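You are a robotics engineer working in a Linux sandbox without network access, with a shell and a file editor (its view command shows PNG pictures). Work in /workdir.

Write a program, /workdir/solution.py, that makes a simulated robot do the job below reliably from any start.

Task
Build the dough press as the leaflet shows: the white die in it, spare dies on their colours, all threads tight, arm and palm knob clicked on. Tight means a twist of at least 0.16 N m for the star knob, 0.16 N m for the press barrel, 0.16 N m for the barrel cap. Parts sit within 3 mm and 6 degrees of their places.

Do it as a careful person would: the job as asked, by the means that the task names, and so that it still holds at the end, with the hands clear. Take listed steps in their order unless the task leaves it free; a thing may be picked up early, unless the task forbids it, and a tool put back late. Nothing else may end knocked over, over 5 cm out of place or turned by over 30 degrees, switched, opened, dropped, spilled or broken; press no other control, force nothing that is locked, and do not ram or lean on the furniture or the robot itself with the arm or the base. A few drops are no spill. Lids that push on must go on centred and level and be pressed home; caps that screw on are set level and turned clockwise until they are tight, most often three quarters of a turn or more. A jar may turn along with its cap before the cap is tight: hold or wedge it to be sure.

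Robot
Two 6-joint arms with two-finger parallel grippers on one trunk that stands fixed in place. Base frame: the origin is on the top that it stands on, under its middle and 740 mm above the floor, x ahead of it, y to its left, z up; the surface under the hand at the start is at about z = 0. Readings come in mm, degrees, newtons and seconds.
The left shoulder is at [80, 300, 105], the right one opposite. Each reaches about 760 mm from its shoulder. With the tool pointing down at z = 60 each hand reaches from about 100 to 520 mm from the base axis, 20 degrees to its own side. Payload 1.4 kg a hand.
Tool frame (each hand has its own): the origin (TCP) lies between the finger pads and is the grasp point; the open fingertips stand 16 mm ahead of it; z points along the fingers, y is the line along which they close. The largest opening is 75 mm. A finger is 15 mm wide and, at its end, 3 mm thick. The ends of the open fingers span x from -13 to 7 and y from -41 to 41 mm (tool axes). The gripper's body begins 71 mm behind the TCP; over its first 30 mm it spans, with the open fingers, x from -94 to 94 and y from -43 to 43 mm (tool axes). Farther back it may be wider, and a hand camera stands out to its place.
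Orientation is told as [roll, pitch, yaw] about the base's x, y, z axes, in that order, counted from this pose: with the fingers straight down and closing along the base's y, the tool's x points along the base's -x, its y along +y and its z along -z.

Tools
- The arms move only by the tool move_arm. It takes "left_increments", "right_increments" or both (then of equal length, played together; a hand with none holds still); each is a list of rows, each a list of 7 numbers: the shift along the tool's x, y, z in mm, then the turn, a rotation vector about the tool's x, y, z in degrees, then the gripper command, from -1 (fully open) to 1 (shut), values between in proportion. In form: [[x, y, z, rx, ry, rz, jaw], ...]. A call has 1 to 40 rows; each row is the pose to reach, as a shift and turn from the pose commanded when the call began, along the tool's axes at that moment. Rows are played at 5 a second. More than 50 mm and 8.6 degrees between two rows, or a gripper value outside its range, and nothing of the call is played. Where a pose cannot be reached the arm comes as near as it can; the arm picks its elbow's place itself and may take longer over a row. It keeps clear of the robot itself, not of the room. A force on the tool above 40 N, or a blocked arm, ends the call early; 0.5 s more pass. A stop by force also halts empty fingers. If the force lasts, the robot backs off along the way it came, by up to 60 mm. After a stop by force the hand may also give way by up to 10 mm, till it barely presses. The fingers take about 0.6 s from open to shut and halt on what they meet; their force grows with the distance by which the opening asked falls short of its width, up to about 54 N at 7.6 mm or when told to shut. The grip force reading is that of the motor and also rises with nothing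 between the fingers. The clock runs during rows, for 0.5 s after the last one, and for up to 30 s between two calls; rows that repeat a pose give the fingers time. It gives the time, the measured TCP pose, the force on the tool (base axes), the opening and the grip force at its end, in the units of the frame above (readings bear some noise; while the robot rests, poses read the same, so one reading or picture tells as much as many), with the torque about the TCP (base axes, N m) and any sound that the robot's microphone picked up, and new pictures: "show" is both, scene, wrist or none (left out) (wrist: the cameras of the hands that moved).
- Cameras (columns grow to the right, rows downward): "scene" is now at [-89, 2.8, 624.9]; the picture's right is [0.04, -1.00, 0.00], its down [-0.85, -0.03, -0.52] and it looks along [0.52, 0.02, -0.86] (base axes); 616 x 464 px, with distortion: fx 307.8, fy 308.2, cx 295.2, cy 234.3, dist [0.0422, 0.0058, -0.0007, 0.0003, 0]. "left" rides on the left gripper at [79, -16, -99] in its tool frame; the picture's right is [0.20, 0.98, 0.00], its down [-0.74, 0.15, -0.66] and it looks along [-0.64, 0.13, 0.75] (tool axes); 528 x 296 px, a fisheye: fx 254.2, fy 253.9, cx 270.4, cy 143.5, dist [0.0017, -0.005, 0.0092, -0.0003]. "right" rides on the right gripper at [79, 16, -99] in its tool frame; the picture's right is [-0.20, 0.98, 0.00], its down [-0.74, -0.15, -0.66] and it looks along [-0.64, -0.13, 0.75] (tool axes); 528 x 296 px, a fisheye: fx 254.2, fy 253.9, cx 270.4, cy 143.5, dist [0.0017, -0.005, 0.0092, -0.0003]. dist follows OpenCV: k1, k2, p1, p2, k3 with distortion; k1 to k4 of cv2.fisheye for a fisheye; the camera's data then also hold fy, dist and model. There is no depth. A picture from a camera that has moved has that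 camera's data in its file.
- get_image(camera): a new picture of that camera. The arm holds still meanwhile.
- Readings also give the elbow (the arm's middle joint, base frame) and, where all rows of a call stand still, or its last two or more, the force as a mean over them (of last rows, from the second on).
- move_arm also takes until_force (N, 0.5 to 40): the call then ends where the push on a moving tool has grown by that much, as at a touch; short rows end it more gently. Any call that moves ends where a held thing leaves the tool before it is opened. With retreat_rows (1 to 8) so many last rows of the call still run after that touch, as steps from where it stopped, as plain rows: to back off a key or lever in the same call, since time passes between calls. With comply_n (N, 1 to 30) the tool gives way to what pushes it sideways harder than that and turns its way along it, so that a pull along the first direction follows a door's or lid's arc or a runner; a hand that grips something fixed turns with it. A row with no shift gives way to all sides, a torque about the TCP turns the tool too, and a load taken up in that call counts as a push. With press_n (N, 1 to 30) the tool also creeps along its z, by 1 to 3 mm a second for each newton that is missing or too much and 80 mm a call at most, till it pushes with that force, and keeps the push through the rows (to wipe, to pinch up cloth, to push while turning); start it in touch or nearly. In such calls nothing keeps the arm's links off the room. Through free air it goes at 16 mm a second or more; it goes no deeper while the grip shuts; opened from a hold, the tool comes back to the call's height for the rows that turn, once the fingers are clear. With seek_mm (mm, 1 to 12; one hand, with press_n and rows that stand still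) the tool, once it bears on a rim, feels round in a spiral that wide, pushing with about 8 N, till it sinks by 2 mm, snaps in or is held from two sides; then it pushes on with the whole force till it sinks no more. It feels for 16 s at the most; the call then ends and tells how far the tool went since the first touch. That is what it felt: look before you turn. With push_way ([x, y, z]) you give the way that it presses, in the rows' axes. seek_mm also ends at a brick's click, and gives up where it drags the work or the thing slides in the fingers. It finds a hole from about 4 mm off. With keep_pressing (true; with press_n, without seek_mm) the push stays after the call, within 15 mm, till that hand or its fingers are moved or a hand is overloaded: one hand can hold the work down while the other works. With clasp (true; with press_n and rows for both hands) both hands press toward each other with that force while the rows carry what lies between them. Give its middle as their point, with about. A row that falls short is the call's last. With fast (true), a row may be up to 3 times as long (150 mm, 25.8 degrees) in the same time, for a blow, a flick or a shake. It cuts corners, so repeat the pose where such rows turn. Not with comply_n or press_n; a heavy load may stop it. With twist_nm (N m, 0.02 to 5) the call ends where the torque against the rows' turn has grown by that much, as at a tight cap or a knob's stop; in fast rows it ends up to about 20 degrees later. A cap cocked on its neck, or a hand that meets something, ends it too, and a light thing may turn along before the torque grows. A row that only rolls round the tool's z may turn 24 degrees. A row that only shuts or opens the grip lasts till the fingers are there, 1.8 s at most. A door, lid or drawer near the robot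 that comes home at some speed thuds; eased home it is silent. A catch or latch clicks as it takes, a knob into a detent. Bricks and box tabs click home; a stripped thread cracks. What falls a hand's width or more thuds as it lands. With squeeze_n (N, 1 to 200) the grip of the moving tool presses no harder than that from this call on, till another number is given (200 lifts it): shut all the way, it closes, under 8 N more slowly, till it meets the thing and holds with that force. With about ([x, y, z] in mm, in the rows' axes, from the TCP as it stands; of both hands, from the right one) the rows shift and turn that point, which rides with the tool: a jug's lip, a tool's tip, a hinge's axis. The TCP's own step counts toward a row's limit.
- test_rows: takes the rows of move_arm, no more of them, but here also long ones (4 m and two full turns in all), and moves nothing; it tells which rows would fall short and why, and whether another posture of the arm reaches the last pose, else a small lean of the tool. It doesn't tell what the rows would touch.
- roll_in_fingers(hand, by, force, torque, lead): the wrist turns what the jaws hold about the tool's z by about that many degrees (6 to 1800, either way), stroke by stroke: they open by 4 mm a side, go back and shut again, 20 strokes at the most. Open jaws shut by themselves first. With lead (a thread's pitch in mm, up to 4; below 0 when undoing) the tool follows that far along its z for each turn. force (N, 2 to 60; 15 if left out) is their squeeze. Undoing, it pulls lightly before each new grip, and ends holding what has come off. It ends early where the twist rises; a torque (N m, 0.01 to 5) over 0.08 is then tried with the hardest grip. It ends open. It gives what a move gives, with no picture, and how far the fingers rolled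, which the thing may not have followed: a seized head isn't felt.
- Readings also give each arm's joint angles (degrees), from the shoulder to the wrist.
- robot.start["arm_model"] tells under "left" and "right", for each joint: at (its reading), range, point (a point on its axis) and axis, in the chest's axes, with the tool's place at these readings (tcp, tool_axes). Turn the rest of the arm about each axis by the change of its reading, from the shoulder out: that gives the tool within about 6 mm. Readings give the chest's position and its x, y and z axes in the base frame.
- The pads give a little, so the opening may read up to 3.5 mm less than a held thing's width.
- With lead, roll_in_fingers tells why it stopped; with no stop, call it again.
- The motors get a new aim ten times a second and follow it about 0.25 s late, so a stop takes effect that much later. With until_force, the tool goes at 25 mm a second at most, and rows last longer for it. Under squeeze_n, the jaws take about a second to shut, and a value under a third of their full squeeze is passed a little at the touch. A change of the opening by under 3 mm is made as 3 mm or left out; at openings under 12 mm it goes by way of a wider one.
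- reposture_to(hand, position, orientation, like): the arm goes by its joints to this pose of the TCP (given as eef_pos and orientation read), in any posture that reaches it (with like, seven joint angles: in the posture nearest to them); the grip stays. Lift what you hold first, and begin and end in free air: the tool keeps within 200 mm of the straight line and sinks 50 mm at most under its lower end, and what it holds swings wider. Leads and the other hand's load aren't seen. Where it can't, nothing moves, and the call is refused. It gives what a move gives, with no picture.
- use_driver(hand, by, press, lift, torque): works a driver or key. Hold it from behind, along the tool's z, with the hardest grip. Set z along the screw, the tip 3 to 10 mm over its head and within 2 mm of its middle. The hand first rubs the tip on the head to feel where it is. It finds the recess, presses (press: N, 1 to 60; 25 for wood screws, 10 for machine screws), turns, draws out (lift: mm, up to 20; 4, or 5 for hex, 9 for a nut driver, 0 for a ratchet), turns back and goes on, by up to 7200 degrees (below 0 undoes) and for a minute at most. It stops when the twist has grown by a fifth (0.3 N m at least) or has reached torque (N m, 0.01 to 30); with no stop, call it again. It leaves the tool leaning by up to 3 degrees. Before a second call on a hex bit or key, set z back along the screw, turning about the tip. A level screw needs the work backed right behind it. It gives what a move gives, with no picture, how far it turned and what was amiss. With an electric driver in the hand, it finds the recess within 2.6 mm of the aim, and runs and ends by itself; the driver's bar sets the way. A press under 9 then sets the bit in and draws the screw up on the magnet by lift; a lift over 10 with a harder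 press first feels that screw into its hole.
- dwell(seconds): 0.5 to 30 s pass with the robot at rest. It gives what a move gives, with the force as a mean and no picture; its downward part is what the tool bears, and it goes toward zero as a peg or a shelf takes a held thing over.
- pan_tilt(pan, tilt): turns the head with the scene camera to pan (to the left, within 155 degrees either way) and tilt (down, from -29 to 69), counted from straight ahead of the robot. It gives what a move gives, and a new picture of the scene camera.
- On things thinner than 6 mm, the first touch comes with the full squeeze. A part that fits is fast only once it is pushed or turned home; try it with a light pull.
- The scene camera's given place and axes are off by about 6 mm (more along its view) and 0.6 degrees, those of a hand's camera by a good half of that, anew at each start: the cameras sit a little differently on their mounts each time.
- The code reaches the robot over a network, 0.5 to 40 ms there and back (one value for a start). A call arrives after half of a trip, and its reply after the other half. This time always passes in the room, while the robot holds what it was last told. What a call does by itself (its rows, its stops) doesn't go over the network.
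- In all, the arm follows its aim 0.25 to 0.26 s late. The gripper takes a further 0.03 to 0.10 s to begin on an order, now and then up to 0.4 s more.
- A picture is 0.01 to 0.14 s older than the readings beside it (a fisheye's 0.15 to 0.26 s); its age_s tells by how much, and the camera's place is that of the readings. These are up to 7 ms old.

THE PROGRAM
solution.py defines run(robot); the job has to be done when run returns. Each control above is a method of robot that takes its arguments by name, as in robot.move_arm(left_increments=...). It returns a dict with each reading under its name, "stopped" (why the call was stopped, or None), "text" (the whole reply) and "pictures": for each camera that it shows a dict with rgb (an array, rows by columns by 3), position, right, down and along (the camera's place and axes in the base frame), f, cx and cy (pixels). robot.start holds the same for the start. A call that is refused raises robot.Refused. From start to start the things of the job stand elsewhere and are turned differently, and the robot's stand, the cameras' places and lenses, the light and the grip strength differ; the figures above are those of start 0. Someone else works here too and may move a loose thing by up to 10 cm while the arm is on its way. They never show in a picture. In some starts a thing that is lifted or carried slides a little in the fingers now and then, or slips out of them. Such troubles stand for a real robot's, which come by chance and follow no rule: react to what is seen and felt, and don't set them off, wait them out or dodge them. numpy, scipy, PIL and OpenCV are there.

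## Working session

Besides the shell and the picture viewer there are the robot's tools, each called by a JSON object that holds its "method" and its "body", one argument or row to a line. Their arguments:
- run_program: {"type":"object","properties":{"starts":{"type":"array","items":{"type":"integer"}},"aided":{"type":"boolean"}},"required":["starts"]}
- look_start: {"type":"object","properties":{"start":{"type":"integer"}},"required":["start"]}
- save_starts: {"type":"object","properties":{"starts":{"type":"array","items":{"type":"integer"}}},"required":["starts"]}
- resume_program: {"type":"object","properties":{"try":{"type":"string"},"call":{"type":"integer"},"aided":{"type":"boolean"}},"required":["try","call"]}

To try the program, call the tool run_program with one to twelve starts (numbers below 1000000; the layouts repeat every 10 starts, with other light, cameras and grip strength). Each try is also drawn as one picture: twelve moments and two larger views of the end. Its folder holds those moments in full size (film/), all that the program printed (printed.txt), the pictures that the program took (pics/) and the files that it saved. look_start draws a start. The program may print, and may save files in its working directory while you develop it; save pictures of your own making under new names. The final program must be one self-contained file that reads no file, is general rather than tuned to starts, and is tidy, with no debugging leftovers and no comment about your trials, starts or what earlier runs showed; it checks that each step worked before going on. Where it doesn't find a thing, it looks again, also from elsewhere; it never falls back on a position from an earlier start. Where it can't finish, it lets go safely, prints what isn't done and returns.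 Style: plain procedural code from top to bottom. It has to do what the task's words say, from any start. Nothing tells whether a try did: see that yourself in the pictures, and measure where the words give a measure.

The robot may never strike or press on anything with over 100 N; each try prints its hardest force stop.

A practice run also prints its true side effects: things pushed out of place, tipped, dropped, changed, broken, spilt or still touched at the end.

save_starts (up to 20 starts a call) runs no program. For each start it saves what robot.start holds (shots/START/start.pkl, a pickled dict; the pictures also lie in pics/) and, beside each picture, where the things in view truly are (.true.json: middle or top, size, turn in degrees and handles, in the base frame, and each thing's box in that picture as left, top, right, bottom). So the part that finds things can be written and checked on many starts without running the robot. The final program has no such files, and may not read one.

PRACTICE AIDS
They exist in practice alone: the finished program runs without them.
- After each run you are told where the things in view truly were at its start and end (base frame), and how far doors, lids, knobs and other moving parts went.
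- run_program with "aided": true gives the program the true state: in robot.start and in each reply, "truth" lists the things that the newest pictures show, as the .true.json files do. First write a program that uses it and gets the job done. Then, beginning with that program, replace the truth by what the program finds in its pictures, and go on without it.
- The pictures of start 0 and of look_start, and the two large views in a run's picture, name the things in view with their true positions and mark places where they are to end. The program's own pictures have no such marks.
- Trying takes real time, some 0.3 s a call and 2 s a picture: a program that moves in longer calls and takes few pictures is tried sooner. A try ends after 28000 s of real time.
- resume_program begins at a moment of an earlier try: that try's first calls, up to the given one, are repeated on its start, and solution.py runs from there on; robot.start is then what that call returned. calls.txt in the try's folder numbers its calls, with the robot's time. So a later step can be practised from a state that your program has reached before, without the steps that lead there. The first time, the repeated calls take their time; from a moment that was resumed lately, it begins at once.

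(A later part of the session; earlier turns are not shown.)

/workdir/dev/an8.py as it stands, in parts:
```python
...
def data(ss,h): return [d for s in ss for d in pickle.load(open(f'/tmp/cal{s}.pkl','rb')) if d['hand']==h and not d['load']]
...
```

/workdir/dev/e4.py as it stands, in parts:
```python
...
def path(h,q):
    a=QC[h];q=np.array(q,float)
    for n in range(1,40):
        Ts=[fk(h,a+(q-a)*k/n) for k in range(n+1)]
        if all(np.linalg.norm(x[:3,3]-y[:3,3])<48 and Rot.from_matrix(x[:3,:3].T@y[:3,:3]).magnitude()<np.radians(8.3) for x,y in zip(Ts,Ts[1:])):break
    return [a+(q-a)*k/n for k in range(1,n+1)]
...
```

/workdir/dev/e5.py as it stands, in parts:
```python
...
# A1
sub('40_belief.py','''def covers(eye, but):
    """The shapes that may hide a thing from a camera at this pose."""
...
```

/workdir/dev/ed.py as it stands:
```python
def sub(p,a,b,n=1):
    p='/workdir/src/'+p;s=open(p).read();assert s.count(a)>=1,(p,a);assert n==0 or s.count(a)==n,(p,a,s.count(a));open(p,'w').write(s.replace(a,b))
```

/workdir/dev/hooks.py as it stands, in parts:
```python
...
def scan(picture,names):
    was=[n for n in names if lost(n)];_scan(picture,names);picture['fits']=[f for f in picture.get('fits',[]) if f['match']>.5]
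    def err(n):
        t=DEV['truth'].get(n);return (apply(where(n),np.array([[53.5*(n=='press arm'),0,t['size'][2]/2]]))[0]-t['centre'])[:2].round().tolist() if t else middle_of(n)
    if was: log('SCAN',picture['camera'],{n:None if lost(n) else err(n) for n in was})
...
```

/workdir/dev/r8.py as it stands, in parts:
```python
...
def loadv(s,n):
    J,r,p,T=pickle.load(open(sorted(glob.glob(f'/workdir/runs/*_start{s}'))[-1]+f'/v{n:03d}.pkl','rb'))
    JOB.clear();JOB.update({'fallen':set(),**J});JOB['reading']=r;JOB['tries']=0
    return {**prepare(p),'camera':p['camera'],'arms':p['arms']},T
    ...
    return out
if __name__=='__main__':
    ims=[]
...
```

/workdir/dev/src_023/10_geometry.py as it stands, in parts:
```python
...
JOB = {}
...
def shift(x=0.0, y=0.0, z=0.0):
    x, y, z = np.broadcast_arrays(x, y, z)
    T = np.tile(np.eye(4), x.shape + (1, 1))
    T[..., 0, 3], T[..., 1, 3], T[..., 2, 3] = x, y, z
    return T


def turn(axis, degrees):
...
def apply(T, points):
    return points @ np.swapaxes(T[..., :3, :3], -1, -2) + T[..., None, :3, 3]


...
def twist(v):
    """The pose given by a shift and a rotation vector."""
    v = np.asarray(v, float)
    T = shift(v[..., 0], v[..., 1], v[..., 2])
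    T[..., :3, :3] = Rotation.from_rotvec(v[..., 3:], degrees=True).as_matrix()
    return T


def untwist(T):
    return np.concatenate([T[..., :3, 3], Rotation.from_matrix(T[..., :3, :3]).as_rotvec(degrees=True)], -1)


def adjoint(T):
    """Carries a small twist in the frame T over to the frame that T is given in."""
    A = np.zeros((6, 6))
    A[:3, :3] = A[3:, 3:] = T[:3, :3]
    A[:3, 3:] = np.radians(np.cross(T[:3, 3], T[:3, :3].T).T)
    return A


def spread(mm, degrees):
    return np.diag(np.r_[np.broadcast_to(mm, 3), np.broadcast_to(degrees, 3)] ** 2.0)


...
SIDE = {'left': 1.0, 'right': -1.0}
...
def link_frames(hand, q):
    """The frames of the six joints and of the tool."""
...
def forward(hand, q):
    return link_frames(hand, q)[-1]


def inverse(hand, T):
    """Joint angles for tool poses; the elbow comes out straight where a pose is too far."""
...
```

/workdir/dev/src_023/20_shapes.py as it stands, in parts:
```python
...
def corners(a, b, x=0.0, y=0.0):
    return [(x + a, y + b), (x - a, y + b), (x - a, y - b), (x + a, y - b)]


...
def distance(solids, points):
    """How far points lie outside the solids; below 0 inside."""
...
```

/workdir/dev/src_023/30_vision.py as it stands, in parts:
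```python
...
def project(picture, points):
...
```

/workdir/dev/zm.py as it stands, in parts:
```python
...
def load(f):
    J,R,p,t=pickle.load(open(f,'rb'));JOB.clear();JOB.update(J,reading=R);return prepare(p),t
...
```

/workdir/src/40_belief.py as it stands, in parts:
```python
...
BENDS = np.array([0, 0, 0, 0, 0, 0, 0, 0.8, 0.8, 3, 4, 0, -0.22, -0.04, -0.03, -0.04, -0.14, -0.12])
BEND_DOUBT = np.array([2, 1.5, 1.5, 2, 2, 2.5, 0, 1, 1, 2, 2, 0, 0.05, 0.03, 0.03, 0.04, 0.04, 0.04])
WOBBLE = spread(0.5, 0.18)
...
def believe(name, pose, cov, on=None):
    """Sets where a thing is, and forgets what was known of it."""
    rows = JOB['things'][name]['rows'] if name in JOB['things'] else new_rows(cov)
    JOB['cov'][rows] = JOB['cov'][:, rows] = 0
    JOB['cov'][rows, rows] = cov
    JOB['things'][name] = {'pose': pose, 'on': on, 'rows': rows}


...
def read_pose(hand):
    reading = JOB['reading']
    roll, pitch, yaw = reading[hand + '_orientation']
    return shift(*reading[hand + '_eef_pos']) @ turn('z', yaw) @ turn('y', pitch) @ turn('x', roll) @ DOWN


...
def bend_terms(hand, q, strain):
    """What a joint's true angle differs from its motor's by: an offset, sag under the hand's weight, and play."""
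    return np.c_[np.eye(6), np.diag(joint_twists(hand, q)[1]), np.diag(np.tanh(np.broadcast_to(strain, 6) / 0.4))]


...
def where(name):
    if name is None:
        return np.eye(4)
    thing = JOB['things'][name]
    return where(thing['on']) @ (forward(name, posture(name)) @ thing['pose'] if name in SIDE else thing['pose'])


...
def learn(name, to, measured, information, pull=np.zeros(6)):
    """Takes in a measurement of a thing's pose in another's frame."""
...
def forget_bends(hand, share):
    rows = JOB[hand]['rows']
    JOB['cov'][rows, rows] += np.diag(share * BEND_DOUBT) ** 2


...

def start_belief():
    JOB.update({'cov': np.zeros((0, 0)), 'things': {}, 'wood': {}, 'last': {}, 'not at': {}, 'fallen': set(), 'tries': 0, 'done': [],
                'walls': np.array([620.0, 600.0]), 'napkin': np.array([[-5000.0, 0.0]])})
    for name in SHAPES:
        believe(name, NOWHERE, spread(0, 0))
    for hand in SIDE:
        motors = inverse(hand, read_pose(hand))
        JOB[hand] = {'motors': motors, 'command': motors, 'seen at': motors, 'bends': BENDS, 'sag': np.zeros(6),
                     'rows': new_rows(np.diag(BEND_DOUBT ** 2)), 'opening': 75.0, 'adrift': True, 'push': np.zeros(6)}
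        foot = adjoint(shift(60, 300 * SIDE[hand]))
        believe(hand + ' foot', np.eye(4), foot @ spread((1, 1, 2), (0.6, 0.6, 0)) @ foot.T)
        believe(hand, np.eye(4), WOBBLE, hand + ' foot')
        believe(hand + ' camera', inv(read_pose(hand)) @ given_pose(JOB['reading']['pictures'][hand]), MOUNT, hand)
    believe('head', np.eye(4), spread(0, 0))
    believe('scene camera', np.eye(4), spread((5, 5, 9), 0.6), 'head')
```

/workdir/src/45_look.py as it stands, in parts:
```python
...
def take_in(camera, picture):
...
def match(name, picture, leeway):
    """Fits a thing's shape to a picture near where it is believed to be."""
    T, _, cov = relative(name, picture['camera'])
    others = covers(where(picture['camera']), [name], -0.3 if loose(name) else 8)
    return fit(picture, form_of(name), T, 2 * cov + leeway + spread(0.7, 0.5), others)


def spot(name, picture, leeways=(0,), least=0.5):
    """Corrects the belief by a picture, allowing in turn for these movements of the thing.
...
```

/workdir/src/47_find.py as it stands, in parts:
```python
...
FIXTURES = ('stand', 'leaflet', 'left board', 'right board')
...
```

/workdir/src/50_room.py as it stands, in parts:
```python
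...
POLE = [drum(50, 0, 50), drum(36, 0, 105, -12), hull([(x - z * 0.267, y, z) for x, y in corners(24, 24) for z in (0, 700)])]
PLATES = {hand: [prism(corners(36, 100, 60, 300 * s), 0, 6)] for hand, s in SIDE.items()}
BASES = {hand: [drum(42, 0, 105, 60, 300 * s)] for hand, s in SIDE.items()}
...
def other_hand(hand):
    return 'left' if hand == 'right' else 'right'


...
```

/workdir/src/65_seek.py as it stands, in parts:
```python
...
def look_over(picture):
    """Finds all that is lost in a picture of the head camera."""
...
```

```bash
cd /workdir; cat src/50_room.py src/55_motion.py
```

```text
# ---------------------------------------------------------------- room for the arms

LINK_BALLS = {1: [(0, 0, z, 42) for z in (0, 55, 110, 165, 215, 264)],
              2: [(-60, 0, z, 40) for z in (30, 85, 140, 195, 245)] + [(-42, 0, 0, 48)],
              3: [(0, 0, 37, 40), (0, 0, 74, 40), (-38, 0, 40, 34), (-60, 0, 72, 42)]}
HAND_BALLS = [(-44, 0, -135, 36), (-44, 0, -105, 36), (-78, 0, -100, 20)]
HAND_BALLS += [(x, y, -82, 20) for x in (-78, -44, -10) for y in (-27, 0, 27)]
CAMERA_BALLS = [(79, -16, -101, 21), (45, -12, -116, 13), (15, -6, -130, 13)]
TIP = 17.0
FINGER_BALLS = [(4.7, 1.4, TIP - 2, 2), (-4.3, 1.4, TIP - 2, 2), (4, 2.2, 3, 3), (-11, 2, 3, 3), (3, 3.2, -10, 4.5),
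                (-21, 2.5, -10, 4.5), (0, 7, -28, 8), (-17, 7, -28, 8), (-34, 6, -28, 8), (-5, 14, -54, 16), (-30, 14, -54, 16),
                (-55, 11, -50, 14), (-79, 13, -62, 17)]
POLE = [drum(50, 0, 50), drum(36, 0, 105, -12), hull([(x - z * 0.267, y, z) for x, y in corners(24, 24) for z in (0, 700)])]
PLATES = {hand: [prism(corners(36, 100, 60, 300 * s), 0, 6)] for hand, s in SIDE.items()}
BASES = {hand: [drum(42, 0, 105, 60, 300 * s)] for hand, s in SIDE.items()}
TRUNK = {'solids': sum([*BASES.values(), *PLATES.values()], POLE), 'middle': np.zeros(3), 'size': 1000}
SHUNNED = [drum(48, 0, 80)] + [hull([(x, y, z) for x, y in corners(30, 115, 60, 300 * s) for z in (0, 35)]
                                    + [*ring(56, 88, 60, 300 * s)[::10, :3]]) for s in SIDE.values()]
LINKS = sum(map(len, LINK_BALLS.values()))
BULK = LINKS + len(HAND_BALLS) + len(CAMERA_BALLS)
FAR = 60.0
PARKED = np.array([0, -35, 95, 15, 90, 0.0])


def other_hand(hand):
    return 'left' if hand == 'right' else 'right'


def arm_balls(hand, q, opening, load=None):
    """Balls that cover an arm: their centres and radii. Those of the links come first, those of fingers and load last."""
    frames = link_frames(hand, q)
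    fingers = np.array(FINGER_BALLS) + (0, opening / 2, 0, 0)
    tool = [HAND_BALLS, np.array(CAMERA_BALLS) * (1, SIDE[hand], 1, 1), fingers, fingers * (1, -1, 1, 1)]
    if load:
        points = edge_points(SHAPES[load[0]], shift(300, 0, 300))
        points = apply(load[1], points[::max(1, len(points) // 40)])
        tool.append(np.c_[points, np.zeros(len(points))])
    groups = {k: np.array(balls, float) for k, balls in {**LINK_BALLS, 6: np.vstack(tool)}.items()}
    return (np.concatenate([apply(frames[k], balls[:, :3]) for k, balls in groups.items()], -2),
            np.concatenate([balls[:, 3] for balls in groups.values()]))


def load_of(hand):
    return next(((name, JOB['things'][name]['pose']) for name in known_things() if JOB['things'][name]['on'] == hand), None)


def room(hand, q, opening, load=None, skip=(), finger_worth=1.0, others=None):
    """The least gap between an arm at these true joint angles and all else; gaps at fingertips and load may count for more.

    The other arm counts, with a margin, in the given postures or else in its present one. The zones round the robot's
    feet, which it may refuse to enter, count as a narrow gap.
    """
    centres, radii = arm_balls(hand, q, opening, load)
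    other = other_hand(hand)
    placed = apply(where(hand + ' foot'), centres)
    gaps = np.minimum(placed[..., 2], distance(POLE + PLATES[hand] + PLATES[other] + BASES[other], centres))
    gaps[..., 2:] = np.minimum(gaps[..., 2:], (JOB['walls'] - placed[..., 2:, :2]).min(-1))
    own = norm(centres[..., LINKS:, None, :] - centres[..., None, :4, :], axis=-1).min(-1) - radii[0]
    wary = np.maximum(np.minimum(own - 10, distance(SHUNNED, centres[..., LINKS:, :])), radii[LINKS:] + 1)
    gaps[..., LINKS:] = np.min([gaps[..., LINKS:], own, wary, distance(BASES[hand], centres[..., LINKS:, :])], 0)
    for name in known_things():
        if name not in skip and JOB['things'][name]['on'] != hand:
            form, T = SHAPES[name], where(name)
            near = norm(placed - apply(T, form['middle'][None]), axis=-1) < form['size'] + radii + FAR
            gaps[near] = np.minimum(gaps[near], distance(form['solids'], apply(inv(T), placed[near])))
    theirs, sizes = arm_balls(other, others or [posture(other)], JOB[other]['opening'])
    margins = np.where(np.arange(len(sizes)) < 4, 22, 32)
    for centre, radius in zip(theirs[:, sizes > 7].reshape(-1, 3), np.tile((sizes + margins)[sizes > 7], len(theirs))):
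        if abs(centre[1] - np.clip(centre[1], centres[..., 1].min(), centres[..., 1].max())) < 170:
            gaps = np.minimum(gaps, norm(centres - centre, axis=-1) - radius)
    gaps = gaps - radii
    gaps[..., radii < 9] *= finger_worth
    return np.minimum(gaps[..., 1:].min(-1), FAR)


def joints_for(hand, T):
    """The true joint angles that put the tool at a pose."""
    return inverse(hand, inv(where(hand + ' foot')) @ T @ inv(JOB['things'][hand]['pose']))


def slack(hand, q):
    """How far, in degrees, the motors are from their limits and the wrist from the first axis."""
    motors = q - (posture(hand) - JOB[hand]['motors'])
    pitches = np.radians(np.cumsum(motors[..., 1:4], -1))
    out = SHOULDER + (np.sin(pitches) * (UPPER_ARM, FOREARM, WRIST)).sum(-1) - FOREARM_RISE * np.cos(pitches[..., 1])
    return np.minimum(np.minimum(motors - LOWEST, HIGHEST - motors).min(-1), (out - 105) / 3)


def find_way(hand, goal):
    """A smooth way in joint space that keeps clear of things, bent at random till it does."""
    start, load = posture(hand), load_of(hand)
    opening = JOB['reading'][hand + '_opening'] if load else JOB[hand]['opening']
    along = np.linspace(0, 1, int(np.clip(abs(goal - start).max() / 2.5, 8, 36)))[:, None]
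    straight = start + along * (goal - start)
    bows = np.sin(np.pi * along * (1, 2, 3)) / (1, 2, 3)
    ends = room(hand, straight[[0, -1]], opening, load)
    strayed = np.minimum(along, 1 - along)[:, 0] * len(along) * 4
    wanted = np.minimum(32, np.where(along[:, 0] < 0.5, ends[0], ends[1]) + strayed)
    least = min(0, *slack(hand, straight[[0, -1]]))
    random = np.random.default_rng(len(along) + int(JOB['reading']['time']))
    best = np.zeros((3, 6))
    for k, scatter in enumerate((0, 6, 12, 20, 10, 5, 3) + (30, 15, 8, 4) * 4):
        tries = best + scatter * random.normal(size=(70 if k else 1, 3, 6)) * random.uniform(0.2, 1, (70 if k else 1, 1, 1))
        tries[0] = best
        ways = straight + bows @ tries
        gaps = room(hand, ways, opening, load)
        lack = np.maximum(wanted - gaps, 0) + 8 * np.maximum(least - slack(hand, ways), 0)
        costs = (lack ** 2).mean(1) + 0.2 * lack.max(1) ** 2 + 0.25 * norm(np.diff(ways, axis=1), axis=2).sum(1)
        i = costs.argmin()
        best = tries[i]
        fair = (gaps[i] >= np.minimum(wanted - 3, 10)).all() and slack(hand, ways[i]).min() > least - 2
        if lack[i].max() < 4 and k in (0, 4, 5) or fair and k >= 6:
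            return ways[i]
    raise RuntimeError('found no clear way for the %s arm' % hand)


# ---------------------------------------------------------------- moving the arms
# The joints are springs with friction: a command leads its joint by the friction's share, and by that of a wanted force.

LAG = np.array([0.4, 0.8, 0.95, 0.72, 0.72, 0.62])
STIFFNESS = np.radians([80, 80, 80, 10, 10, 10])
WEIGHTS = {'barrel': 2.3, 'barrel cap': 1.3, 'plunger': 0.8, 'press arm': 1.2, 'drip cup': 0.8}


def act(control, **arguments):
    """Calls a control of the robot and takes in its readings."""
    reply = getattr(JOB['robot'], control)(**arguments)
    if 'left_eef_pos' in reply:
        JOB['reading'] = reply
        for hand in SIDE:
            JOB[hand]['motors'] = inverse(hand, read_pose(hand))
    return reply


def anchor(hand):
    """Commands the pose that the tool has, so that the commanded pose is known again."""
    arm, reading = JOB[hand], JOB['reading']
    arm['command'] = arm['motors']
    act('reposture_to', hand=hand, position=reading[hand + '_eef_pos'], orientation=reading[hand + '_orientation'])
    arm['adrift'] = False


def play(hand, commands, **options):
    """Plays joint commands as rows; raises if they were cut short or the hand lost its load."""
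    arm = JOB[hand]
    for k in range(0, len(commands), 40):
        poses = forward(hand, [arm['command'], *commands[k:k + 40]])
        steps = untwist(inv(poses[:-1]) @ poses[1:])
        fast = bool(norm(steps[:, :3], axis=1).max() > 48 or norm(steps[:, 3:], axis=1).max() > 8)
        rows = np.c_[untwist(inv(poses[0]) @ poses[1:]), np.full(len(steps), 1 - arm['opening'] / 37.5)]
        reply = act('move_arm', **{hand + '_increments': rows.tolist()}, fast=fast, **options)
        arm['command'] = commands[k:k + 40][-1]
        halted = reply['stopped'] or 'out of reach' in reply['text'] and 'a pose was out of reach'
        if halted:
            arm['command'], arm['push'], arm['adrift'] = arm['motors'], np.zeros(6), True
        load = load_of(hand)
        if load and reply[hand + '_opening'] < arm['held width'] - 5:
            note_fall(load[0])
            raise RuntimeError('the %s slipped out of the fingers' % load[0])
        if halted and 'torque grew' in halted:
            break
        if halted:
            raise RuntimeError('the %s arm stopped: %s' % (hand, halted))
    return reply


def lead_for(hand, q, force):
    """The lead by which the joints bear the load's weight and push the load, or else the fingertips, with a force."""
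    load = load_of(hand)
    at = apply(forward(hand, q) @ load[1], SHAPES[load[0]]['middle'][None])[0] if load else forward(hand, q)[:3, 3]
    force = np.add(force, (0, 0, WEIGHTS.get(load[0], 0.2) if load else 0))
    return joint_twists(hand, q)[0].T @ np.r_[force, np.radians(np.cross(at, force))] * 0.0573 / STIFFNESS


def steer(hand, way, rest=2, force=(0, 0, 0), **options):
    """Follows true joint angles, one for each row, with a lead against friction and for a force."""
    arm = JOB[hand]
    if arm['adrift']:
        anchor(hand)
    bend, before = posture(hand) - arm['motors'], arm['motors']
    lead = arm['sag'] + np.clip(arm['command'] - before - arm['push'] - arm['sag'], -2 * LAG, 2 * LAG)
    here, heading, commands = before, np.zeros(6), []
    for q in np.array(way) - bend:
        moving = abs(q - here) > 0.05
        heading = np.where(moving, np.sign(q - here), heading)
        lead = np.where(moving & (heading * (lead - arm['sag']) < 0.6 * LAG), arm['sag'] + 0.9 * heading * LAG, lead)
        here = np.where(moving, q, here)
        commands.append(here + lead)
    push = lead_for(hand, way[-1], force)
    commands = commands + np.linspace(arm['push'], push, len(commands) + 1)[1:]
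    arm['push'] = push
    reply = play(hand, [*commands] + [commands[-1]] * rest, **options)
    if rest > 1 and not np.any(force):
        surprise = np.clip(arm['command'] - arm['motors'] - push - heading * LAG - arm['sag'], -0.7, 0.7)
        arm['sag'] = np.clip(arm['sag'] + 0.45 * surprise * (heading * (arm['motors'] - before) > 0.5), -1.2, 1.2)
    return reply


def paced(hand, way, mm):
    """Cuts a way into rows of at most so many mm, easing in and out."""
    poses = forward(hand, way)
    steps = untwist(inv(poses[:-1]) @ poses[1:])
    lengths = np.max([norm(steps[:, :3], axis=1), 3 * norm(steps[:, 3:], axis=1), 4 * abs(np.diff(way, axis=0)[:, :5]).max(1)], 0)
    marks = np.r_[0, np.cumsum(lengths + 1e-6)]
    count = int(marks[-1] / mm + 0.6) + 1 + (marks[-1] > mm)
    ramp = np.arange(1, count + 1)
    pace = np.minimum(1, np.minimum(ramp / 2, ramp[::-1] / 2.5))
    return np.stack([np.interp(np.cumsum(pace) / pace.sum() * marks[-1], marks, joint) for joint in np.transpose(way)], 1)


def travel(hand, goal, rest=2):
    steer(hand, paced(hand, find_way(hand, goal), 46 if load_of(hand) else 56), rest)


def line_to(hand, T):
    """The joint angles along the straight line from the tool to a pose."""
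    start = where(hand)
    return joints_for(hand, start @ twist(np.linspace(0, 1, 12)[:, None] * untwist(inv(start) @ T)))


def glide(hand, T, mm=12, **options):
    way = line_to(hand, T)
    if slack(hand, way[-1]) < -6:
        raise RuntimeError('a pose is beyond the %s arm' % hand)
    return steer(hand, paced(hand, way, mm), **options)


def draw_back(hand, T, rest):
    """Moves the tool straight towards a pose, as far as the joints allow."""
    way = line_to(hand, T)
    steer(hand, paced(hand, way[:max(2, np.cumprod(slack(hand, way) > -5).sum())], 12), rest)


def settle(hand, T, across, upright):
    """Corrects the tool's place, twice at most, till it is within these tolerances."""
    for _ in range(2):
        if norm((where(hand) - T)[:3, 3] / (across, across, upright)) < 1:
            break
        glide(hand, T, rest=1)


def relax(hand):
    """Lets the arm stop pushing."""
    arm = JOB[hand]
    rows = 1 + int(abs(arm['push']).sum() / 7)
    arm['push'] = lead_for(hand, posture(hand), 0)
    play(hand, np.linspace(arm['command'], arm['motors'] + arm['sag'] + arm['push'], rows + 1)[1:])


def set_jaws(hand, opening, squeeze=200):
    if JOB[hand]['adrift']:
        anchor(hand)
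    JOB[hand]['opening'] = float(opening)
    return play(hand, [JOB[hand]['command']], squeeze_n=squeeze)[hand + '_opening']


def park(hand):
    if abs(posture(hand) - PARKED).max() > 8:
        travel(hand, PARKED, 0)
```

```bash
cd /workdir/dev; ls ../runs/024_start247 | head -20 | tr '\n' ' '; ls ../runs/024_start247/pics | head -5; ls ../shots | tr '\n' ' '; python3 - <<'E'
from PIL import Image
import glob
ims=[Image.open(glob.glob(f'/workdir/shots/{s}/pics/*scene.png')[0]) for s in (107,105,109,108)]
W=Image.new('RGB',(1232,928))
for k,i in enumerate(ims): W.paste(i,(616*(k%2),464*(k//2)))
W.save('/tmp/a.png')
E
```

```text
calls.txt film film.png log.txt pics printed.txt solution.py steers.pkl v000.jpg v000.pkl v005.jpg v005.pkl v006.jpg v006.pkl v007.jpg v007.pkl v009.jpg v009.pkl v011.jpg v011.pkl 000_left.json
000_left.png
000_right.json
000_right.png
000_scene.json
0 1 10 100 101 102 103 104 105 106 107 108 109 11 110 111 112 113 114 115 116 117 118 119 12 13 14 15 16 17 18 19 2 3 4 5 6 7 8 9 
```

View /tmp/a.png

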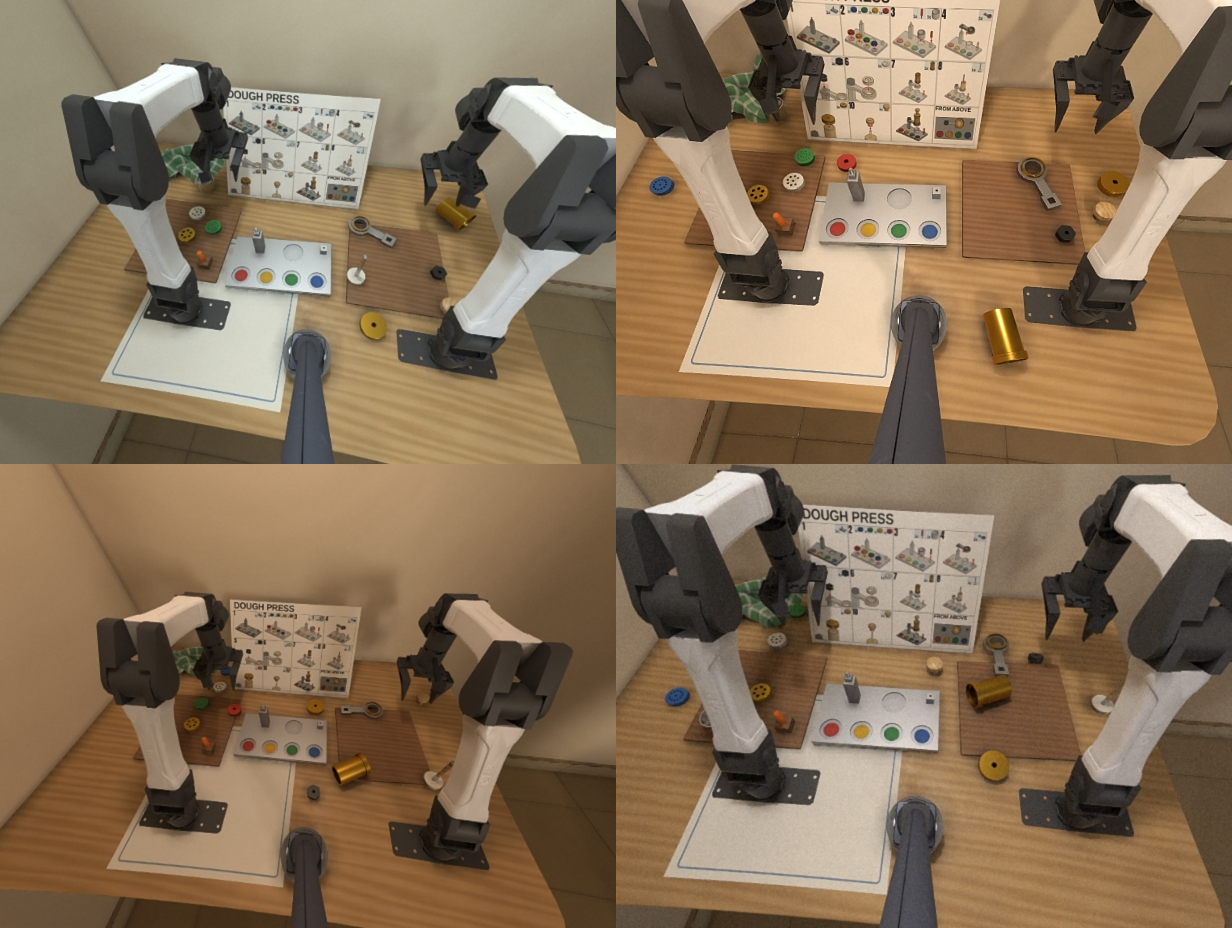

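```bash
cd /workdir/dev; cat > /tmp/q.py <<'E'
from r8 import *
ims=[]
for s in (247,249,248):
    pic,T=loadv(s,[n for n in range(4,12) if os.path.exists(sorted(glob.glob(f'/workdir/runs/*_start{s}'))[-1]+f'/v{n:03d}.pkl') and pickle.load(open(sorted(glob.glob(f'/workdir/runs/*_start{s}'))[-1]+f'/v{n:03d}.pkl','rb'))[2]['camera']=='scene camera'][-1])
    im=cv2.resize(np.ascontiguousarray(pic['rgb'][...,::-1]),None,fx=2,fy=2,interpolation=cv2.INTER_CUBIC)
    C=where('scene camera')
    for sd in (1,-1):
        P=np.array([(x,y,3) for x,y in corners(36,100,60,300*sd)],float)
        u=project(pic,apply(inv(C),P));cv2.polylines(im,[cv2.convexHull(((u+.5)*2).astype(np.int32))],True,(0,255,0))
    ims.append(im[420:860])
cv2.imwrite('/tmp/a.png',np.vstack(ims))
E
cp /tmp/q.py q.py; python3 q.py
```

```text
(no output)
```

View /tmp/a.png

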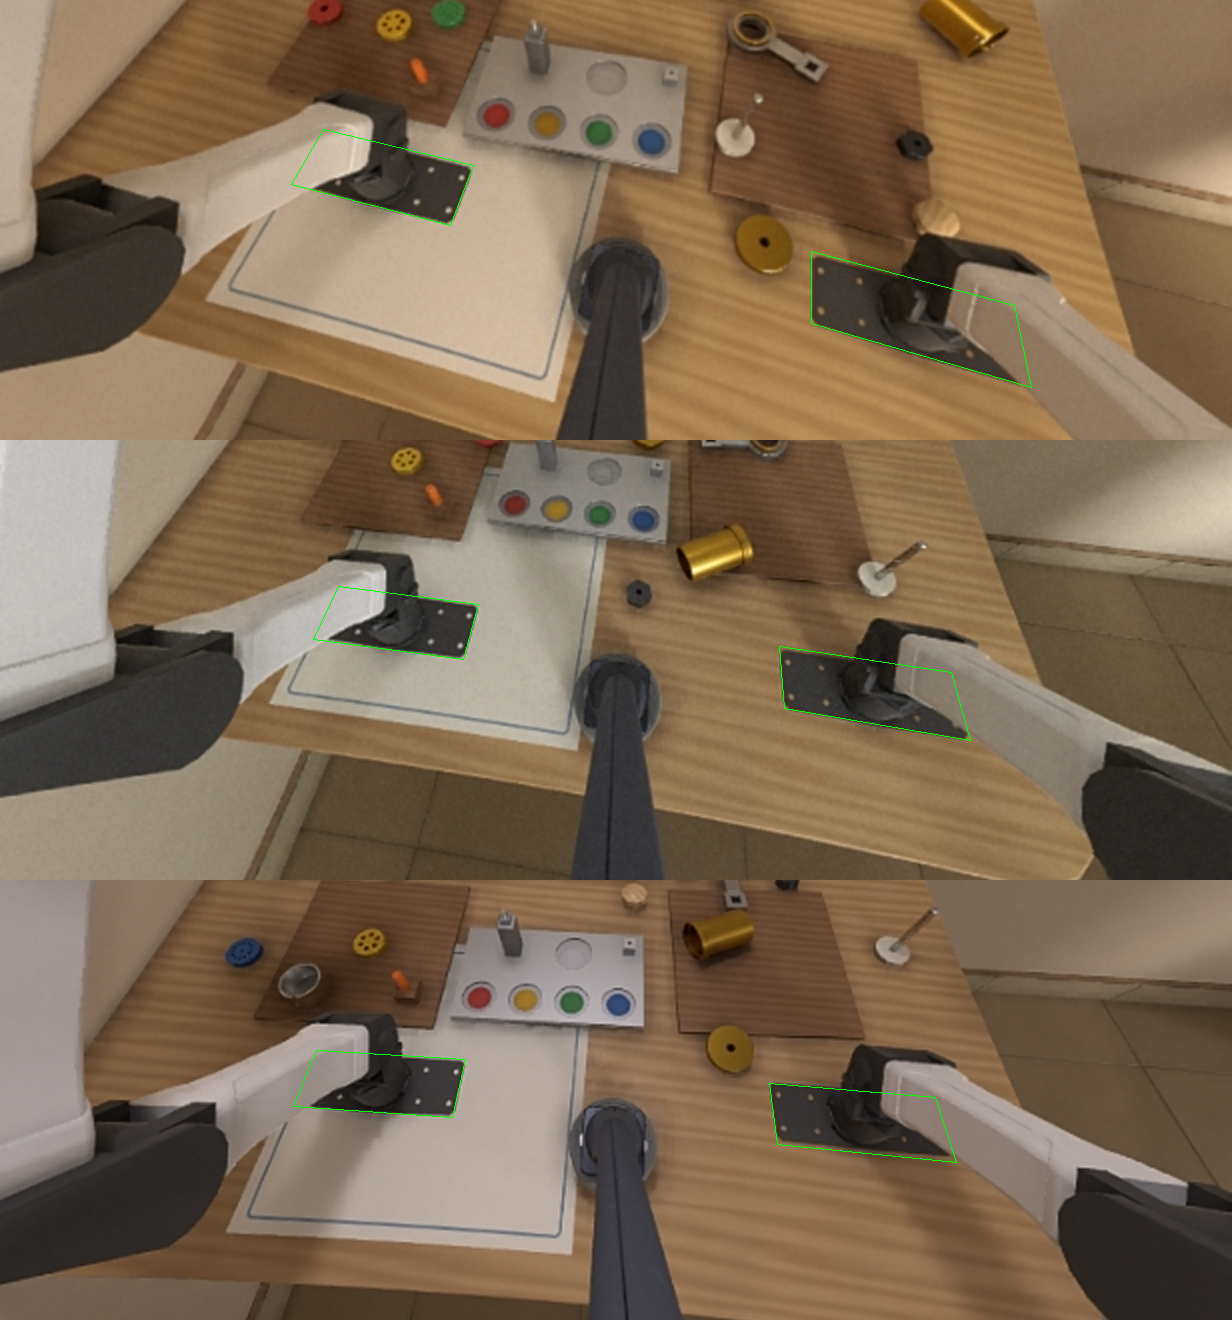

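```bash
cd /workdir/dev; cat > q.py <<'E'
from r8 import *
for s in (247,249,248,237):
  for n in (0,9,11,14,16,30,40):
    try: pic,T=loadv(s,n)
    except Exception: continue
    r=JOB['reading']
    for h in SIDE:
        j=np.array(r[h+'_joint angles'])[[0,1,3,4,5,6]]
        print(s,n,h[0],j,inverse(h,read_pose(h))-j,forward(h,j)[:3,3]-r[h+'_eef_pos'],link_frames(h,j)[2][:3,3]-r[h+'_elbow'])
E
python3 q.py
```

```text
247 0 l [ 0.5 24.8 73.  82.1 89.3  0.7] [-0.    0.06 -0.02 -0.05  0.   -0.  ] [-0.3  -0.02  0.29] [-0.37 -0.04 -0.45]
247 0 r [ 0.6 25.1 73.5 82.1 89.5  0.8] [-0.04  0.08 -0.11  0.02 -0.01  0.06] [-0.36  0.19  0.03] [ 0.08  0.38 -0.13]
247 9 l [ -0.6 -36.2  96.3  15.6  90.3   0. ] [ 0.04  0.06 -0.09  0.13  0.05  0.04] [-0.16  0.11  0.16] [ 0.09 -0.42  0.04]
247 9 r [32.2 16.8 92.1 78.8 52.9 16.6] [ 0.02  0.13 -0.2   0.09  0.07 -0.01] [-0.44 -0.2  -0.03] [ 0.49  0.22 -0.27]
247 11 l [ -0.5 -36.2  96.3  15.6  90.3   0. ] [-0.06  0.02 -0.05  0.03 -0.05  0.06] [ 0.04 -0.1  -0.14] [ 0.09 -0.19  0.04]
247 11 r [ 83.7  32.5  68.1  70.1 111.   69.2] [-0.04 -0.06  0.06 -0.08  0.05 -0.11] [-0.44  0.06 -0.18] [-0.14 -0.13 -0.34]
247 14 l [ 26.9 -20.8 118.   79.6  85.   47.7] [-0.13 -0.04  0.07 -0.09 -0.03 -0.11] [-0.28 -0.24  0.21] [ 0.13  0.57 -0.31]
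247 14 r [ -2.8 -35.   94.7  19.7  88.1   4.4] [-0.14  0.06 -0.18  0.03 -0.23  0.  ] [ 0.15  0.04 -0.92] [-0.27 -0.68  0.36]
247 16 l [ 57.7  12.7 101.6  72.4 100.2 101. ] [-0.05 -0.03 -0.01  0.    0.08 -0.08] [-0.4  -0.25 -0.18] [-0.2   0.04 -0.36]
247 16 r [ -2.9 -35.   94.7  19.6  88.    4.4] [-0.08  0.05 -0.11  0.08 -0.17  0.01] [ 0.04 -0.08 -0.29] [-0.26 -0.45  0.36]
247 30 l [ -4.6 -30.9  92.8  21.   88.4  -3.9] [ 0.05  0.07 -0.07  0.01  0.11 -0.05] [-0.26 -0.08 -0.12] [-0.2  -0.17 -0.47]
247 30 r [56.1  9.7 90.7 78.1 84.1 83.2] [ 0.01 -0.01  0.    0.    0.07 -0.11] [-0.08  0.2   0.06] [0.06 0.62 0.33]
249 0 l [ 0.7 24.6 78.6 76.9 89.3  0.8] [ 0.    0.05 -0.05 -0.01 -0.    0.  ] [-0.25  0.03  0.1 ] [-0.11  0.41  0.04]
249 0 r [ 0.5 25.1 73.8 81.5 89.2  0.7] [ 0.03  0.1  -0.04 -0.07 -0.01  0.03] [-0.49 -0.2   0.48] [ 0.18  0.35 -0.03]
249 9 l [ -1.  -35.9  95.4  15.4  90.3  -0.2] [-0.15  0.11 -0.19  0.18 -0.17  0.06] [-0.17 -0.23 -0.13] [ 0.12 -0.35 -0.25]
249 9 r [23.6 21.8 86.  78.2 52.7 21. ] [ 0.01  0.03 -0.09 -0.05 -0.    0.06] [-0.43 -0.29 -0.16] [0.27 0.26 0.12]
249 11 l [ -1.  -35.9  95.5  15.4  90.3  -0.2] [-0.2   0.09 -0.26  0.17 -0.22  0.07] [ 0.17 -0.32 -0.77] [ 0.12 -0.35 -0.25]
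249 11 r [ 74.9  45.3  51.9  69.3 114.8  76.4] [-0.06 -0.08  0.05 -0.08  0.04 -0.11] [-0.67  0.1  -0.45] [ 0.19  0.48 -0.5 ]
249 14 l [  3.4  -2.8 107.5  77.2  67.   11.4] [-0.01  0.1  -0.03 -0.08  0.04  0.04] [-0.5  -0.1   0.34] [ 0.09 -0.52 -0.42]
249 14 r [  1.7 -36.9  96.7  10.1  89.6  -0.9] [-0.03  0.1  -0.23  0.16 -0.08  0.02] [ 0.02 -0.12 -0.57] [-0.45 -0.11  0.12]
249 16 l [ 64.3  19.7  91.6  68.5 116.7  93.9] [-0.04 -0.    0.07 -0.15 -0.02 -0.13] [-0.25  0.03  0.32] [ 0.17 -0.11 -0.55]
249 16 r [  1.7 -36.9  96.7  10.1  89.6  -0.9] [ 0.02  0.07 -0.1   0.06  0.05 -0.03] [-0.18  0.08 -0.17] [-0.45 -0.11  0.12]
249 30 l [ 41.5  -6.7 127.7  61.3  89.9 -90.6] [ 0.11  0.04 -0.02 -0.02  0.02  0.1 ] [0.13 0.37 0.04] [0.01 0.16 0.5 ]
249 30 r [ 76.1 -14.6 151.1 -17.7  95.1   3.7] [ 0.06  0.09 -0.09  0.02  0.1   0.03] [-0.   -0.37 -0.05] [-0.08 -0.08 -0.42]
248 0 l [ 0.6 24.6 76.3 79.2 89.4  0.7] [ 0.03  0.1  -0.07 -0.04 -0.    0.03] [-0.43  0.19  0.32] [-0.11 -0.26  0.04]
248 0 r [ 0.5 25.4 73.6 81.6 89.4  0.8] [-0.02  0.05 -0.05 -0.01 -0.01 -0.02] [-0.23  0.11  0.11] [ 0.23  0.16 -0.52]
248 16 l [ 76.2  11.6 101.   70.6 116.3 104.7] [-0.09  0.02  0.02 -0.08 -0.03 -0.11] [-0.39 -0.02  0.21] [ 0.43  0.13 -0.39]
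248 16 r [  0.8 -36.8  96.4  14.3  90.9   1.4] [-0.04  0.12 -0.17  0.13 -0.04 -0.01] [-0.33  0.06 -0.15] [-0.13  0.27 -0.41]
248 30 l [ 56.2 -20.4 138.4  62.9  89.  -77.7] [ 0.14  0.06  0.01 -0.05  0.08  0.22] [0.14 0.13 0.15] [-0.07 -0.05 -0.66]
248 30 r [  0.7 -36.8  96.7  14.2  90.9   1.3] [ 0.02  0.01 -0.11  0.07  0.01  0.02] [ 0.27 -0.1  -0.45] [-0.23  0.51  0.29]
237 0 l [ 0.5 24.8 72.9 82.1 89.3  0.7] [ 0.03  0.07 -0.03  0.05  0.    0.03] [0.07 0.18 0.25] [-0.07 -0.24 -0.35]
237 0 r [ 0.5 25.  73.6 81.9 89.4  0.8] [-0.03  0.03 -0.12  0.08 -0.01 -0.03] [-0.13  0.19 -0.33] [0.57 0.15 0.37]
237 30 l [ -3.8 -35.4  97.   22.3  91.6  -3. ] [ 0.06  0.11 -0.23  0.12  0.1   0.04] [-0.06  0.05 -0.69] [0.56 0.19 0.19]
237 30 r [ -2.  -36.   95.9  18.2  88.1   4.2] [-0.03  0.1  -0.11  0.08 -0.   -0.04] [-0.32  0.2  -0.  ] [-0.09 -0.38 -0.32]
```

```bash
cd /workdir/dev; cat > an10.py <<'E'
from an8 import *
def fit3(D,h,model):
    sd_off=np.array([.8,.6,.6,5,4,4]);sd_foot=np.array([40,40,40,.8,.8,.01]);sd_tool=np.array([1.5,1.5,2,.35,.35,.35])
    def res(p,only=False):
        o=p[:6];F=shift(60,300*SIDE[h])@twist(p[6:12])@shift(-60,-300*SIDE[h]);W=twist(p[12:18]);b=np.r_[o,BENDS[6:]+p[18:30]];r=[]
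        for d in D:
            m=d['m'];G=F
            if model==2: m=inverse(h,shift(*p[6:9])@forward(h,m));G=shift(*-p[6:9])@F
            q=m+bend_terms(h,m,d['c']-d['m'])@b-0.08*d['push']
            pred=G@forward(h,q)@W
            true=d['S']@twist([p[30],p[31],0,0,0,p[32]])@inv(d['pose'])@inv(d['mount'])
            r.append(untwist(inv(pred)@true))
        r=np.array(r)
        if only: return r
        return np.r_[(r/[1.2,1.2,1.2,.3,.3,.3]).ravel(),o/sd_off,p[6:12]/sd_foot,p[12:18]/sd_tool,p[18:30]/(BEND_DOUBT[6:]+1e-3),p[30:]/(.4,.4,.4)]
    R=least_squares(res,np.zeros(33));p=R.x;r=res(p,True)
    return 'cost %3.0f n %2d rms %.1f %.2f off %s foot %s'%(2*R.cost,len(D),np.sqrt((r[:,:3]**2).mean()),np.sqrt((r[:,3:]**2).mean()),p[:6].round(1),p[6:11].round(1))
for ss,h in (((237,247),'left'),((237,247),'right'),((249,),'right'),((224,),'right'),((202,),'right'),((221,),'right')):
    for m in (1,2): print(ss,h,m,fit3(data(ss,h),h,m))
E
OMP_NUM_THREADS=1 python3 an10.py
```

```text
(237, 247) left 1 cost  42 n  6 rms 0.5 0.37 off [ 0.2  0.3 -0.  -9.1  1.  -0. ] foot [-35.4  -3.7   2.9  -0.4  -1.3]
(237, 247) left 2 cost  34 n  6 rms 0.9 0.28 off [ 0.5  0.1 -0.5 -8.6  2.3 -0.1] foot [-33.8  -1.3   1.6  -0.2  -1. ]
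(237, 247) right 1 cost  51 n 16 rms 0.7 0.23 off [ 0.6 -0.2 -0.3 -4.2  1.6 -4.5] foot [-16.7   3.8   1.4   0.1  -0.3]
(237, 247) right 2 cost  43 n 16 rms 0.7 0.20 off [ 0.5 -0.2 -0.3 -4.   1.9 -4.6] foot [-16.4   4.7   0.6   0.2  -0.4]
(249,) right 1 cost  15 n  8 rms 0.6 0.15 off [0.1 0.3 0.2 4.6 0.1 1.8] foot [21.6 -3.4 -3.8  0.1 -0.7]
(249,) right 2 cost  17 n  8 rms 0.6 0.17 off [-0.1  0.4  0.2  4.5  0.3  1.7] foot [20.9 -2.  -3.7  0.2 -0.9]
(224,) right 1 cost  19 n  9 rms 0.5 0.15 off [-0.6  0.2  0.2 -2.8 -1.6 -5.8] foot [-7.  -0.1 -0.6 -0.3 -1.2]
(224,) right 2 cost  18 n  9 rms 0.5 0.14 off [-0.6  0.2  0.3 -2.8 -1.6 -5.8] foot [-7.  -0.1 -0.4 -0.3 -1.2]
(202,) right 1 cost  68 n 14 rms 1.1 0.25 off [ 0.3  0.1 -0.1  1.6  0.9 -0.9] foot [ 7.1  0.2  1.  -0.1 -0.3]
(202,) right 2 cost  68 n 14 rms 1.1 0.25 off [ 0.3  0.1 -0.1  1.6  0.9 -0.9] foot [ 7.4  0.1  1.  -0.1 -0.3]
(221,) right 1 cost  61 n 11 rms 0.9 0.33 off [ 0.6  0.1 -0.3  1.2  2.2 -0.3] foot [ 3.8  1.3 -1.5  0.1 -0.4]
(221,) right 2 cost  62 n 11 rms 0.9 0.33 off [ 0.5  0.1 -0.3  1.1  2.2 -0.3] foot [ 2.7  1.9 -1.4  0.1 -0.4]
```

```bash
cd /workdir/dev; cp -r ../src src_024; cat > e1.py <<'E'
from ed import sub
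sub('40_belief.py',"BEND_DOUBT = np.array([2, 1.5, 1.5, 2, 2, 2.5, 0,","BEND_DOUBT = np.array([0.9, 0.6, 0.6, 3.8, 2, 3.3, 0,")
sub('40_belief.py','''    rows = JOB[hand]['rows']
    JOB['cov'][rows, rows] += np.diag(share * BEND_DOUBT) ** 2
''','''    rows, cov = JOB[hand]['first doubt']
    JOB['cov'][rows, rows] += share ** 2 * cov
''')
sub('40_belief.py','''def start_belief():
''','''def start_belief():
    """Sets up the filter. The wrists may be off by degrees, but at the start the tools are within mm of where they read."""
''')
sub('40_belief.py','''        foot = adjoint(shift(60, 300 * SIDE[hand]))
        believe(hand + ' foot', np.eye(4), foot @ spread((1, 1, 2), (0.6, 0.6, 0)) @ foot.T)
''','''        foot = shift(60, 300 * SIDE[hand])
        believe(hand + ' foot', foot @ turn('y', -0.7) @ inv(foot), adjoint(foot) @ spread(60, (0.4, 0.5, 0)) @ adjoint(foot).T)
''')
sub('40_belief.py','''    believe('head', np.eye(4), spread(0, 0))
''','''    for hand in SIDE:
        learn(hand, None, read_pose(hand), spread(1 / 2.5, 0))
        rows = slice(JOB[hand]['rows'].start, JOB['things'][hand + ' foot']['rows'].stop)
        JOB[hand]['first doubt'] = rows, JOB['cov'][rows, rows].copy()
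    believe('head', np.eye(4), spread(0, 0))
''')
sub('50_room.py','''    other = other_hand(hand)
    placed = apply(where(hand + ' foot'), centres)
    gaps = np.minimum(placed[..., 2], distance(POLE + PLATES[hand] + PLATES[other] + BASES[other], centres))
    gaps[..., 2:] = np.minimum(gaps[..., 2:], (JOB['walls'] - placed[..., 2:, :2]).min(-1))
''','''    centres, other = apply(where(hand + ' foot'), centres), other_hand(hand)
    gaps = np.minimum(centres[..., 2], distance(POLE + PLATES[hand] + PLATES[other] + BASES[other], centres))
    gaps[..., 2:] = np.minimum(gaps[..., 2:], (JOB['walls'] - centres[..., 2:, :2]).min(-1))
''')
sub('50_room.py',"near = norm(placed - apply","near = norm(centres - apply")
sub('50_room.py',"apply(inv(T), placed[near])","apply(inv(T), centres[near])")
sub('50_room.py','''    margins = np.where(np.arange(len(sizes)) < 4, 22, 32)
''','''    theirs, margins = apply(where(other + ' foot'), theirs), np.where(np.arange(len(sizes)) < 4, 22, 32)
''')
E
python3 e1.py; cat ed.py; cat > r10.py <<'E'
# replays the start of a run (survey + calibration pictures) with the present belief code
from r8 import *
def replay(s,upto):
    d=sorted(glob.glob(f'/workdir/runs/*_start{s}'))[-1];first=True
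    for f in sorted(glob.glob(d+'/v*.pkl'))[:upto]:
        J,r,p,T=pickle.load(open(f,'rb'));cam=p['camera'].split()[0]
        if first:
            JOB.clear();st=pickle.load(open(glob.glob(f'/workdir/shots/{100+s%10}/start.pkl')[0],'rb'))
            pics={c:dict(json.load(open(d+f'/pics/000_{c}.json')),rgb=cv2.imread(d+f'/pics/000_{c}.png')[...,::-1].copy()) for c in ('left','right','scene')}
            for c in pics: pics[c]={**{k:v for k,v in st['pictures'][c].items()},**pics[c]}
            JOB['reading']=dict(r,pictures=pics);start_belief()
            for h in SIDE: spot(h,take_in(h,pics[h]))
            pic=take_in('scene',pics['scene'])
            for names in (FIXTURES[:1],FIXTURES): scan(pic,names)
            first=False;continue
        JOB['reading']=r
        for h in SIDE:
            for k in ('motors','command','push'): JOB[h][k]=J[h][k]
        pic=take_in(cam,{k:v for k,v in p.items() if k not in('arms','camera')})
        if cam=='scene': look_over(pic);continue
        t=time.time();f_=match('stand',pic,0);ok=spot('stand',pic);b=spot(cam+' board',pic,least=.6) if ok else None
        print(s,f[-7:-4],cam,ok,b,'m %.2f s %.1f'%(f_['match'],f_['strain']) if f_ else None,JOB[cam]['bends'][:6].round(1),untwist(where(cam+' foot'))[:3].round(0),'%.1fs'%(time.time()-t))
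if __name__=='__main__':
    for s in map(int,sys.argv[2:]): replay(s,int(sys.argv[1]))
E
OMP_NUM_THREADS=1 python3 r10.py 8 247 237 249 224 248
```

```text
def sub(p,a,b,n=1):
    p='/workdir/src/'+p;s=open(p).read();assert s.count(a)>=1,(p,a);assert n==0 or s.count(a)==n,(p,a,s.count(a));open(p,'w').write(s.replace(a,b))
247 009 right True False m 0.84 s 1.9 [ 0.4 -0.1 -0.1 -3.9  1.2 -4.7] [-15.   5.  -2.] 0.6s
247 011 right True True m 0.82 s 1.1 [ 0.4  0.2 -0.1 -4.3  1.4 -5.1] [-18.   5.   3.] 0.6s
247 014 left True True m 0.80 s 3.2 [-0.2 -0.2 -0.2 -8.9  0.9 -0.2] [-37.  -4.   0.] 0.4s
247 016 left True True m 0.81 s 1.4 [ 0.3  0.1 -0.1 -8.9  1.   0.2] [-36.  -3.   1.] 0.6s
237 008 right True True m 0.83 s 2.1 [-0.  -0.2 -0.1 -3.9  1.  -4.8] [-14.   6.  -4.] 0.5s
237 010 right True True m 0.79 s 1.8 [ 0.1  0.1 -0.1 -4.2  1.5 -4.8] [-16.   7.   1.] 0.5s
237 013 left True True m 0.81 s 5.4 [-0.4 -0.2 -0.2 -9.2 -0.4 -1.1] [-35.  -2.   3.] 0.5s
237 015 left True True m 0.81 s 7.5 [ 0.3  0.3  0.  -8.9  0.1  0. ] [-33.  -0.   3.] 0.5s
237 017 left False None m 0.76 s 26.9 [ 0.3  0.3  0.  -8.9  0.1  0. ] [-33.  -0.   3.] 0.2s
249 009 right True False m 0.80 s 1.3 [0.1 0.  0.1 4.6 0.1 2.1] [22. -3. -6.] 0.6s
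249 011 right True True m 0.75 s 1.0 [0.  0.3 0.1 4.7 0.3 1.7] [21. -1. -3.] 0.6s
249 014 left True True m 0.89 s 0.5 [-0.1 -0.1 -0.  -1.7 -0.2  2.1] [-5.  2. -3.] 0.5s
249 016 left True True m 0.85 s 0.4 [ 0.1 -0.1 -0.  -1.9 -0.1  2.2] [-7.  3. -1.] 0.6s
224 009 right True True m 0.75 s 1.6 [-0.  -0.2 -0.1 -1.8 -1.  -4.9] [-5.  1. -3.] 0.5s
224 011 right True True m 0.74 s 2.3 [-0.4  0.2  0.1 -2.1 -1.7 -5.5] [-5.  1. -0.] 0.5s
224 014 left True True m 0.83 s 1.2 [ 0.3  0.   0.   1.3  2.2 -3.1] [ 8. -7. -4.] 0.5s
224 016 left True True m 0.83 s 1.0 [ 0.5  0.1  0.2  1.2  2.  -2.9] [ 8. -5. -2.] 0.5s
248 008 right True True m 0.83 s 0.3 [-0.2 -0.1 -0.  -0.1  0.1 -1.1] [ 2.  2. -3.] 0.5s
248 010 right True True m 0.84 s 1.6 [-0.   0.2 -0.2  0.1 -0.2 -1.3] [ 2. -0. -2.] 0.6s
248 013 left True True m 0.78 s 0.9 [ 0.1  0.1 -0.  -0.7  0.4  4.2] [-2.  3. -1.] 0.4s
248 015 left True True m 0.80 s 0.2 [ 0.2  0.1 -0.1 -0.6  0.6  4.4] [-2.  3. -0.] 0.5s
```

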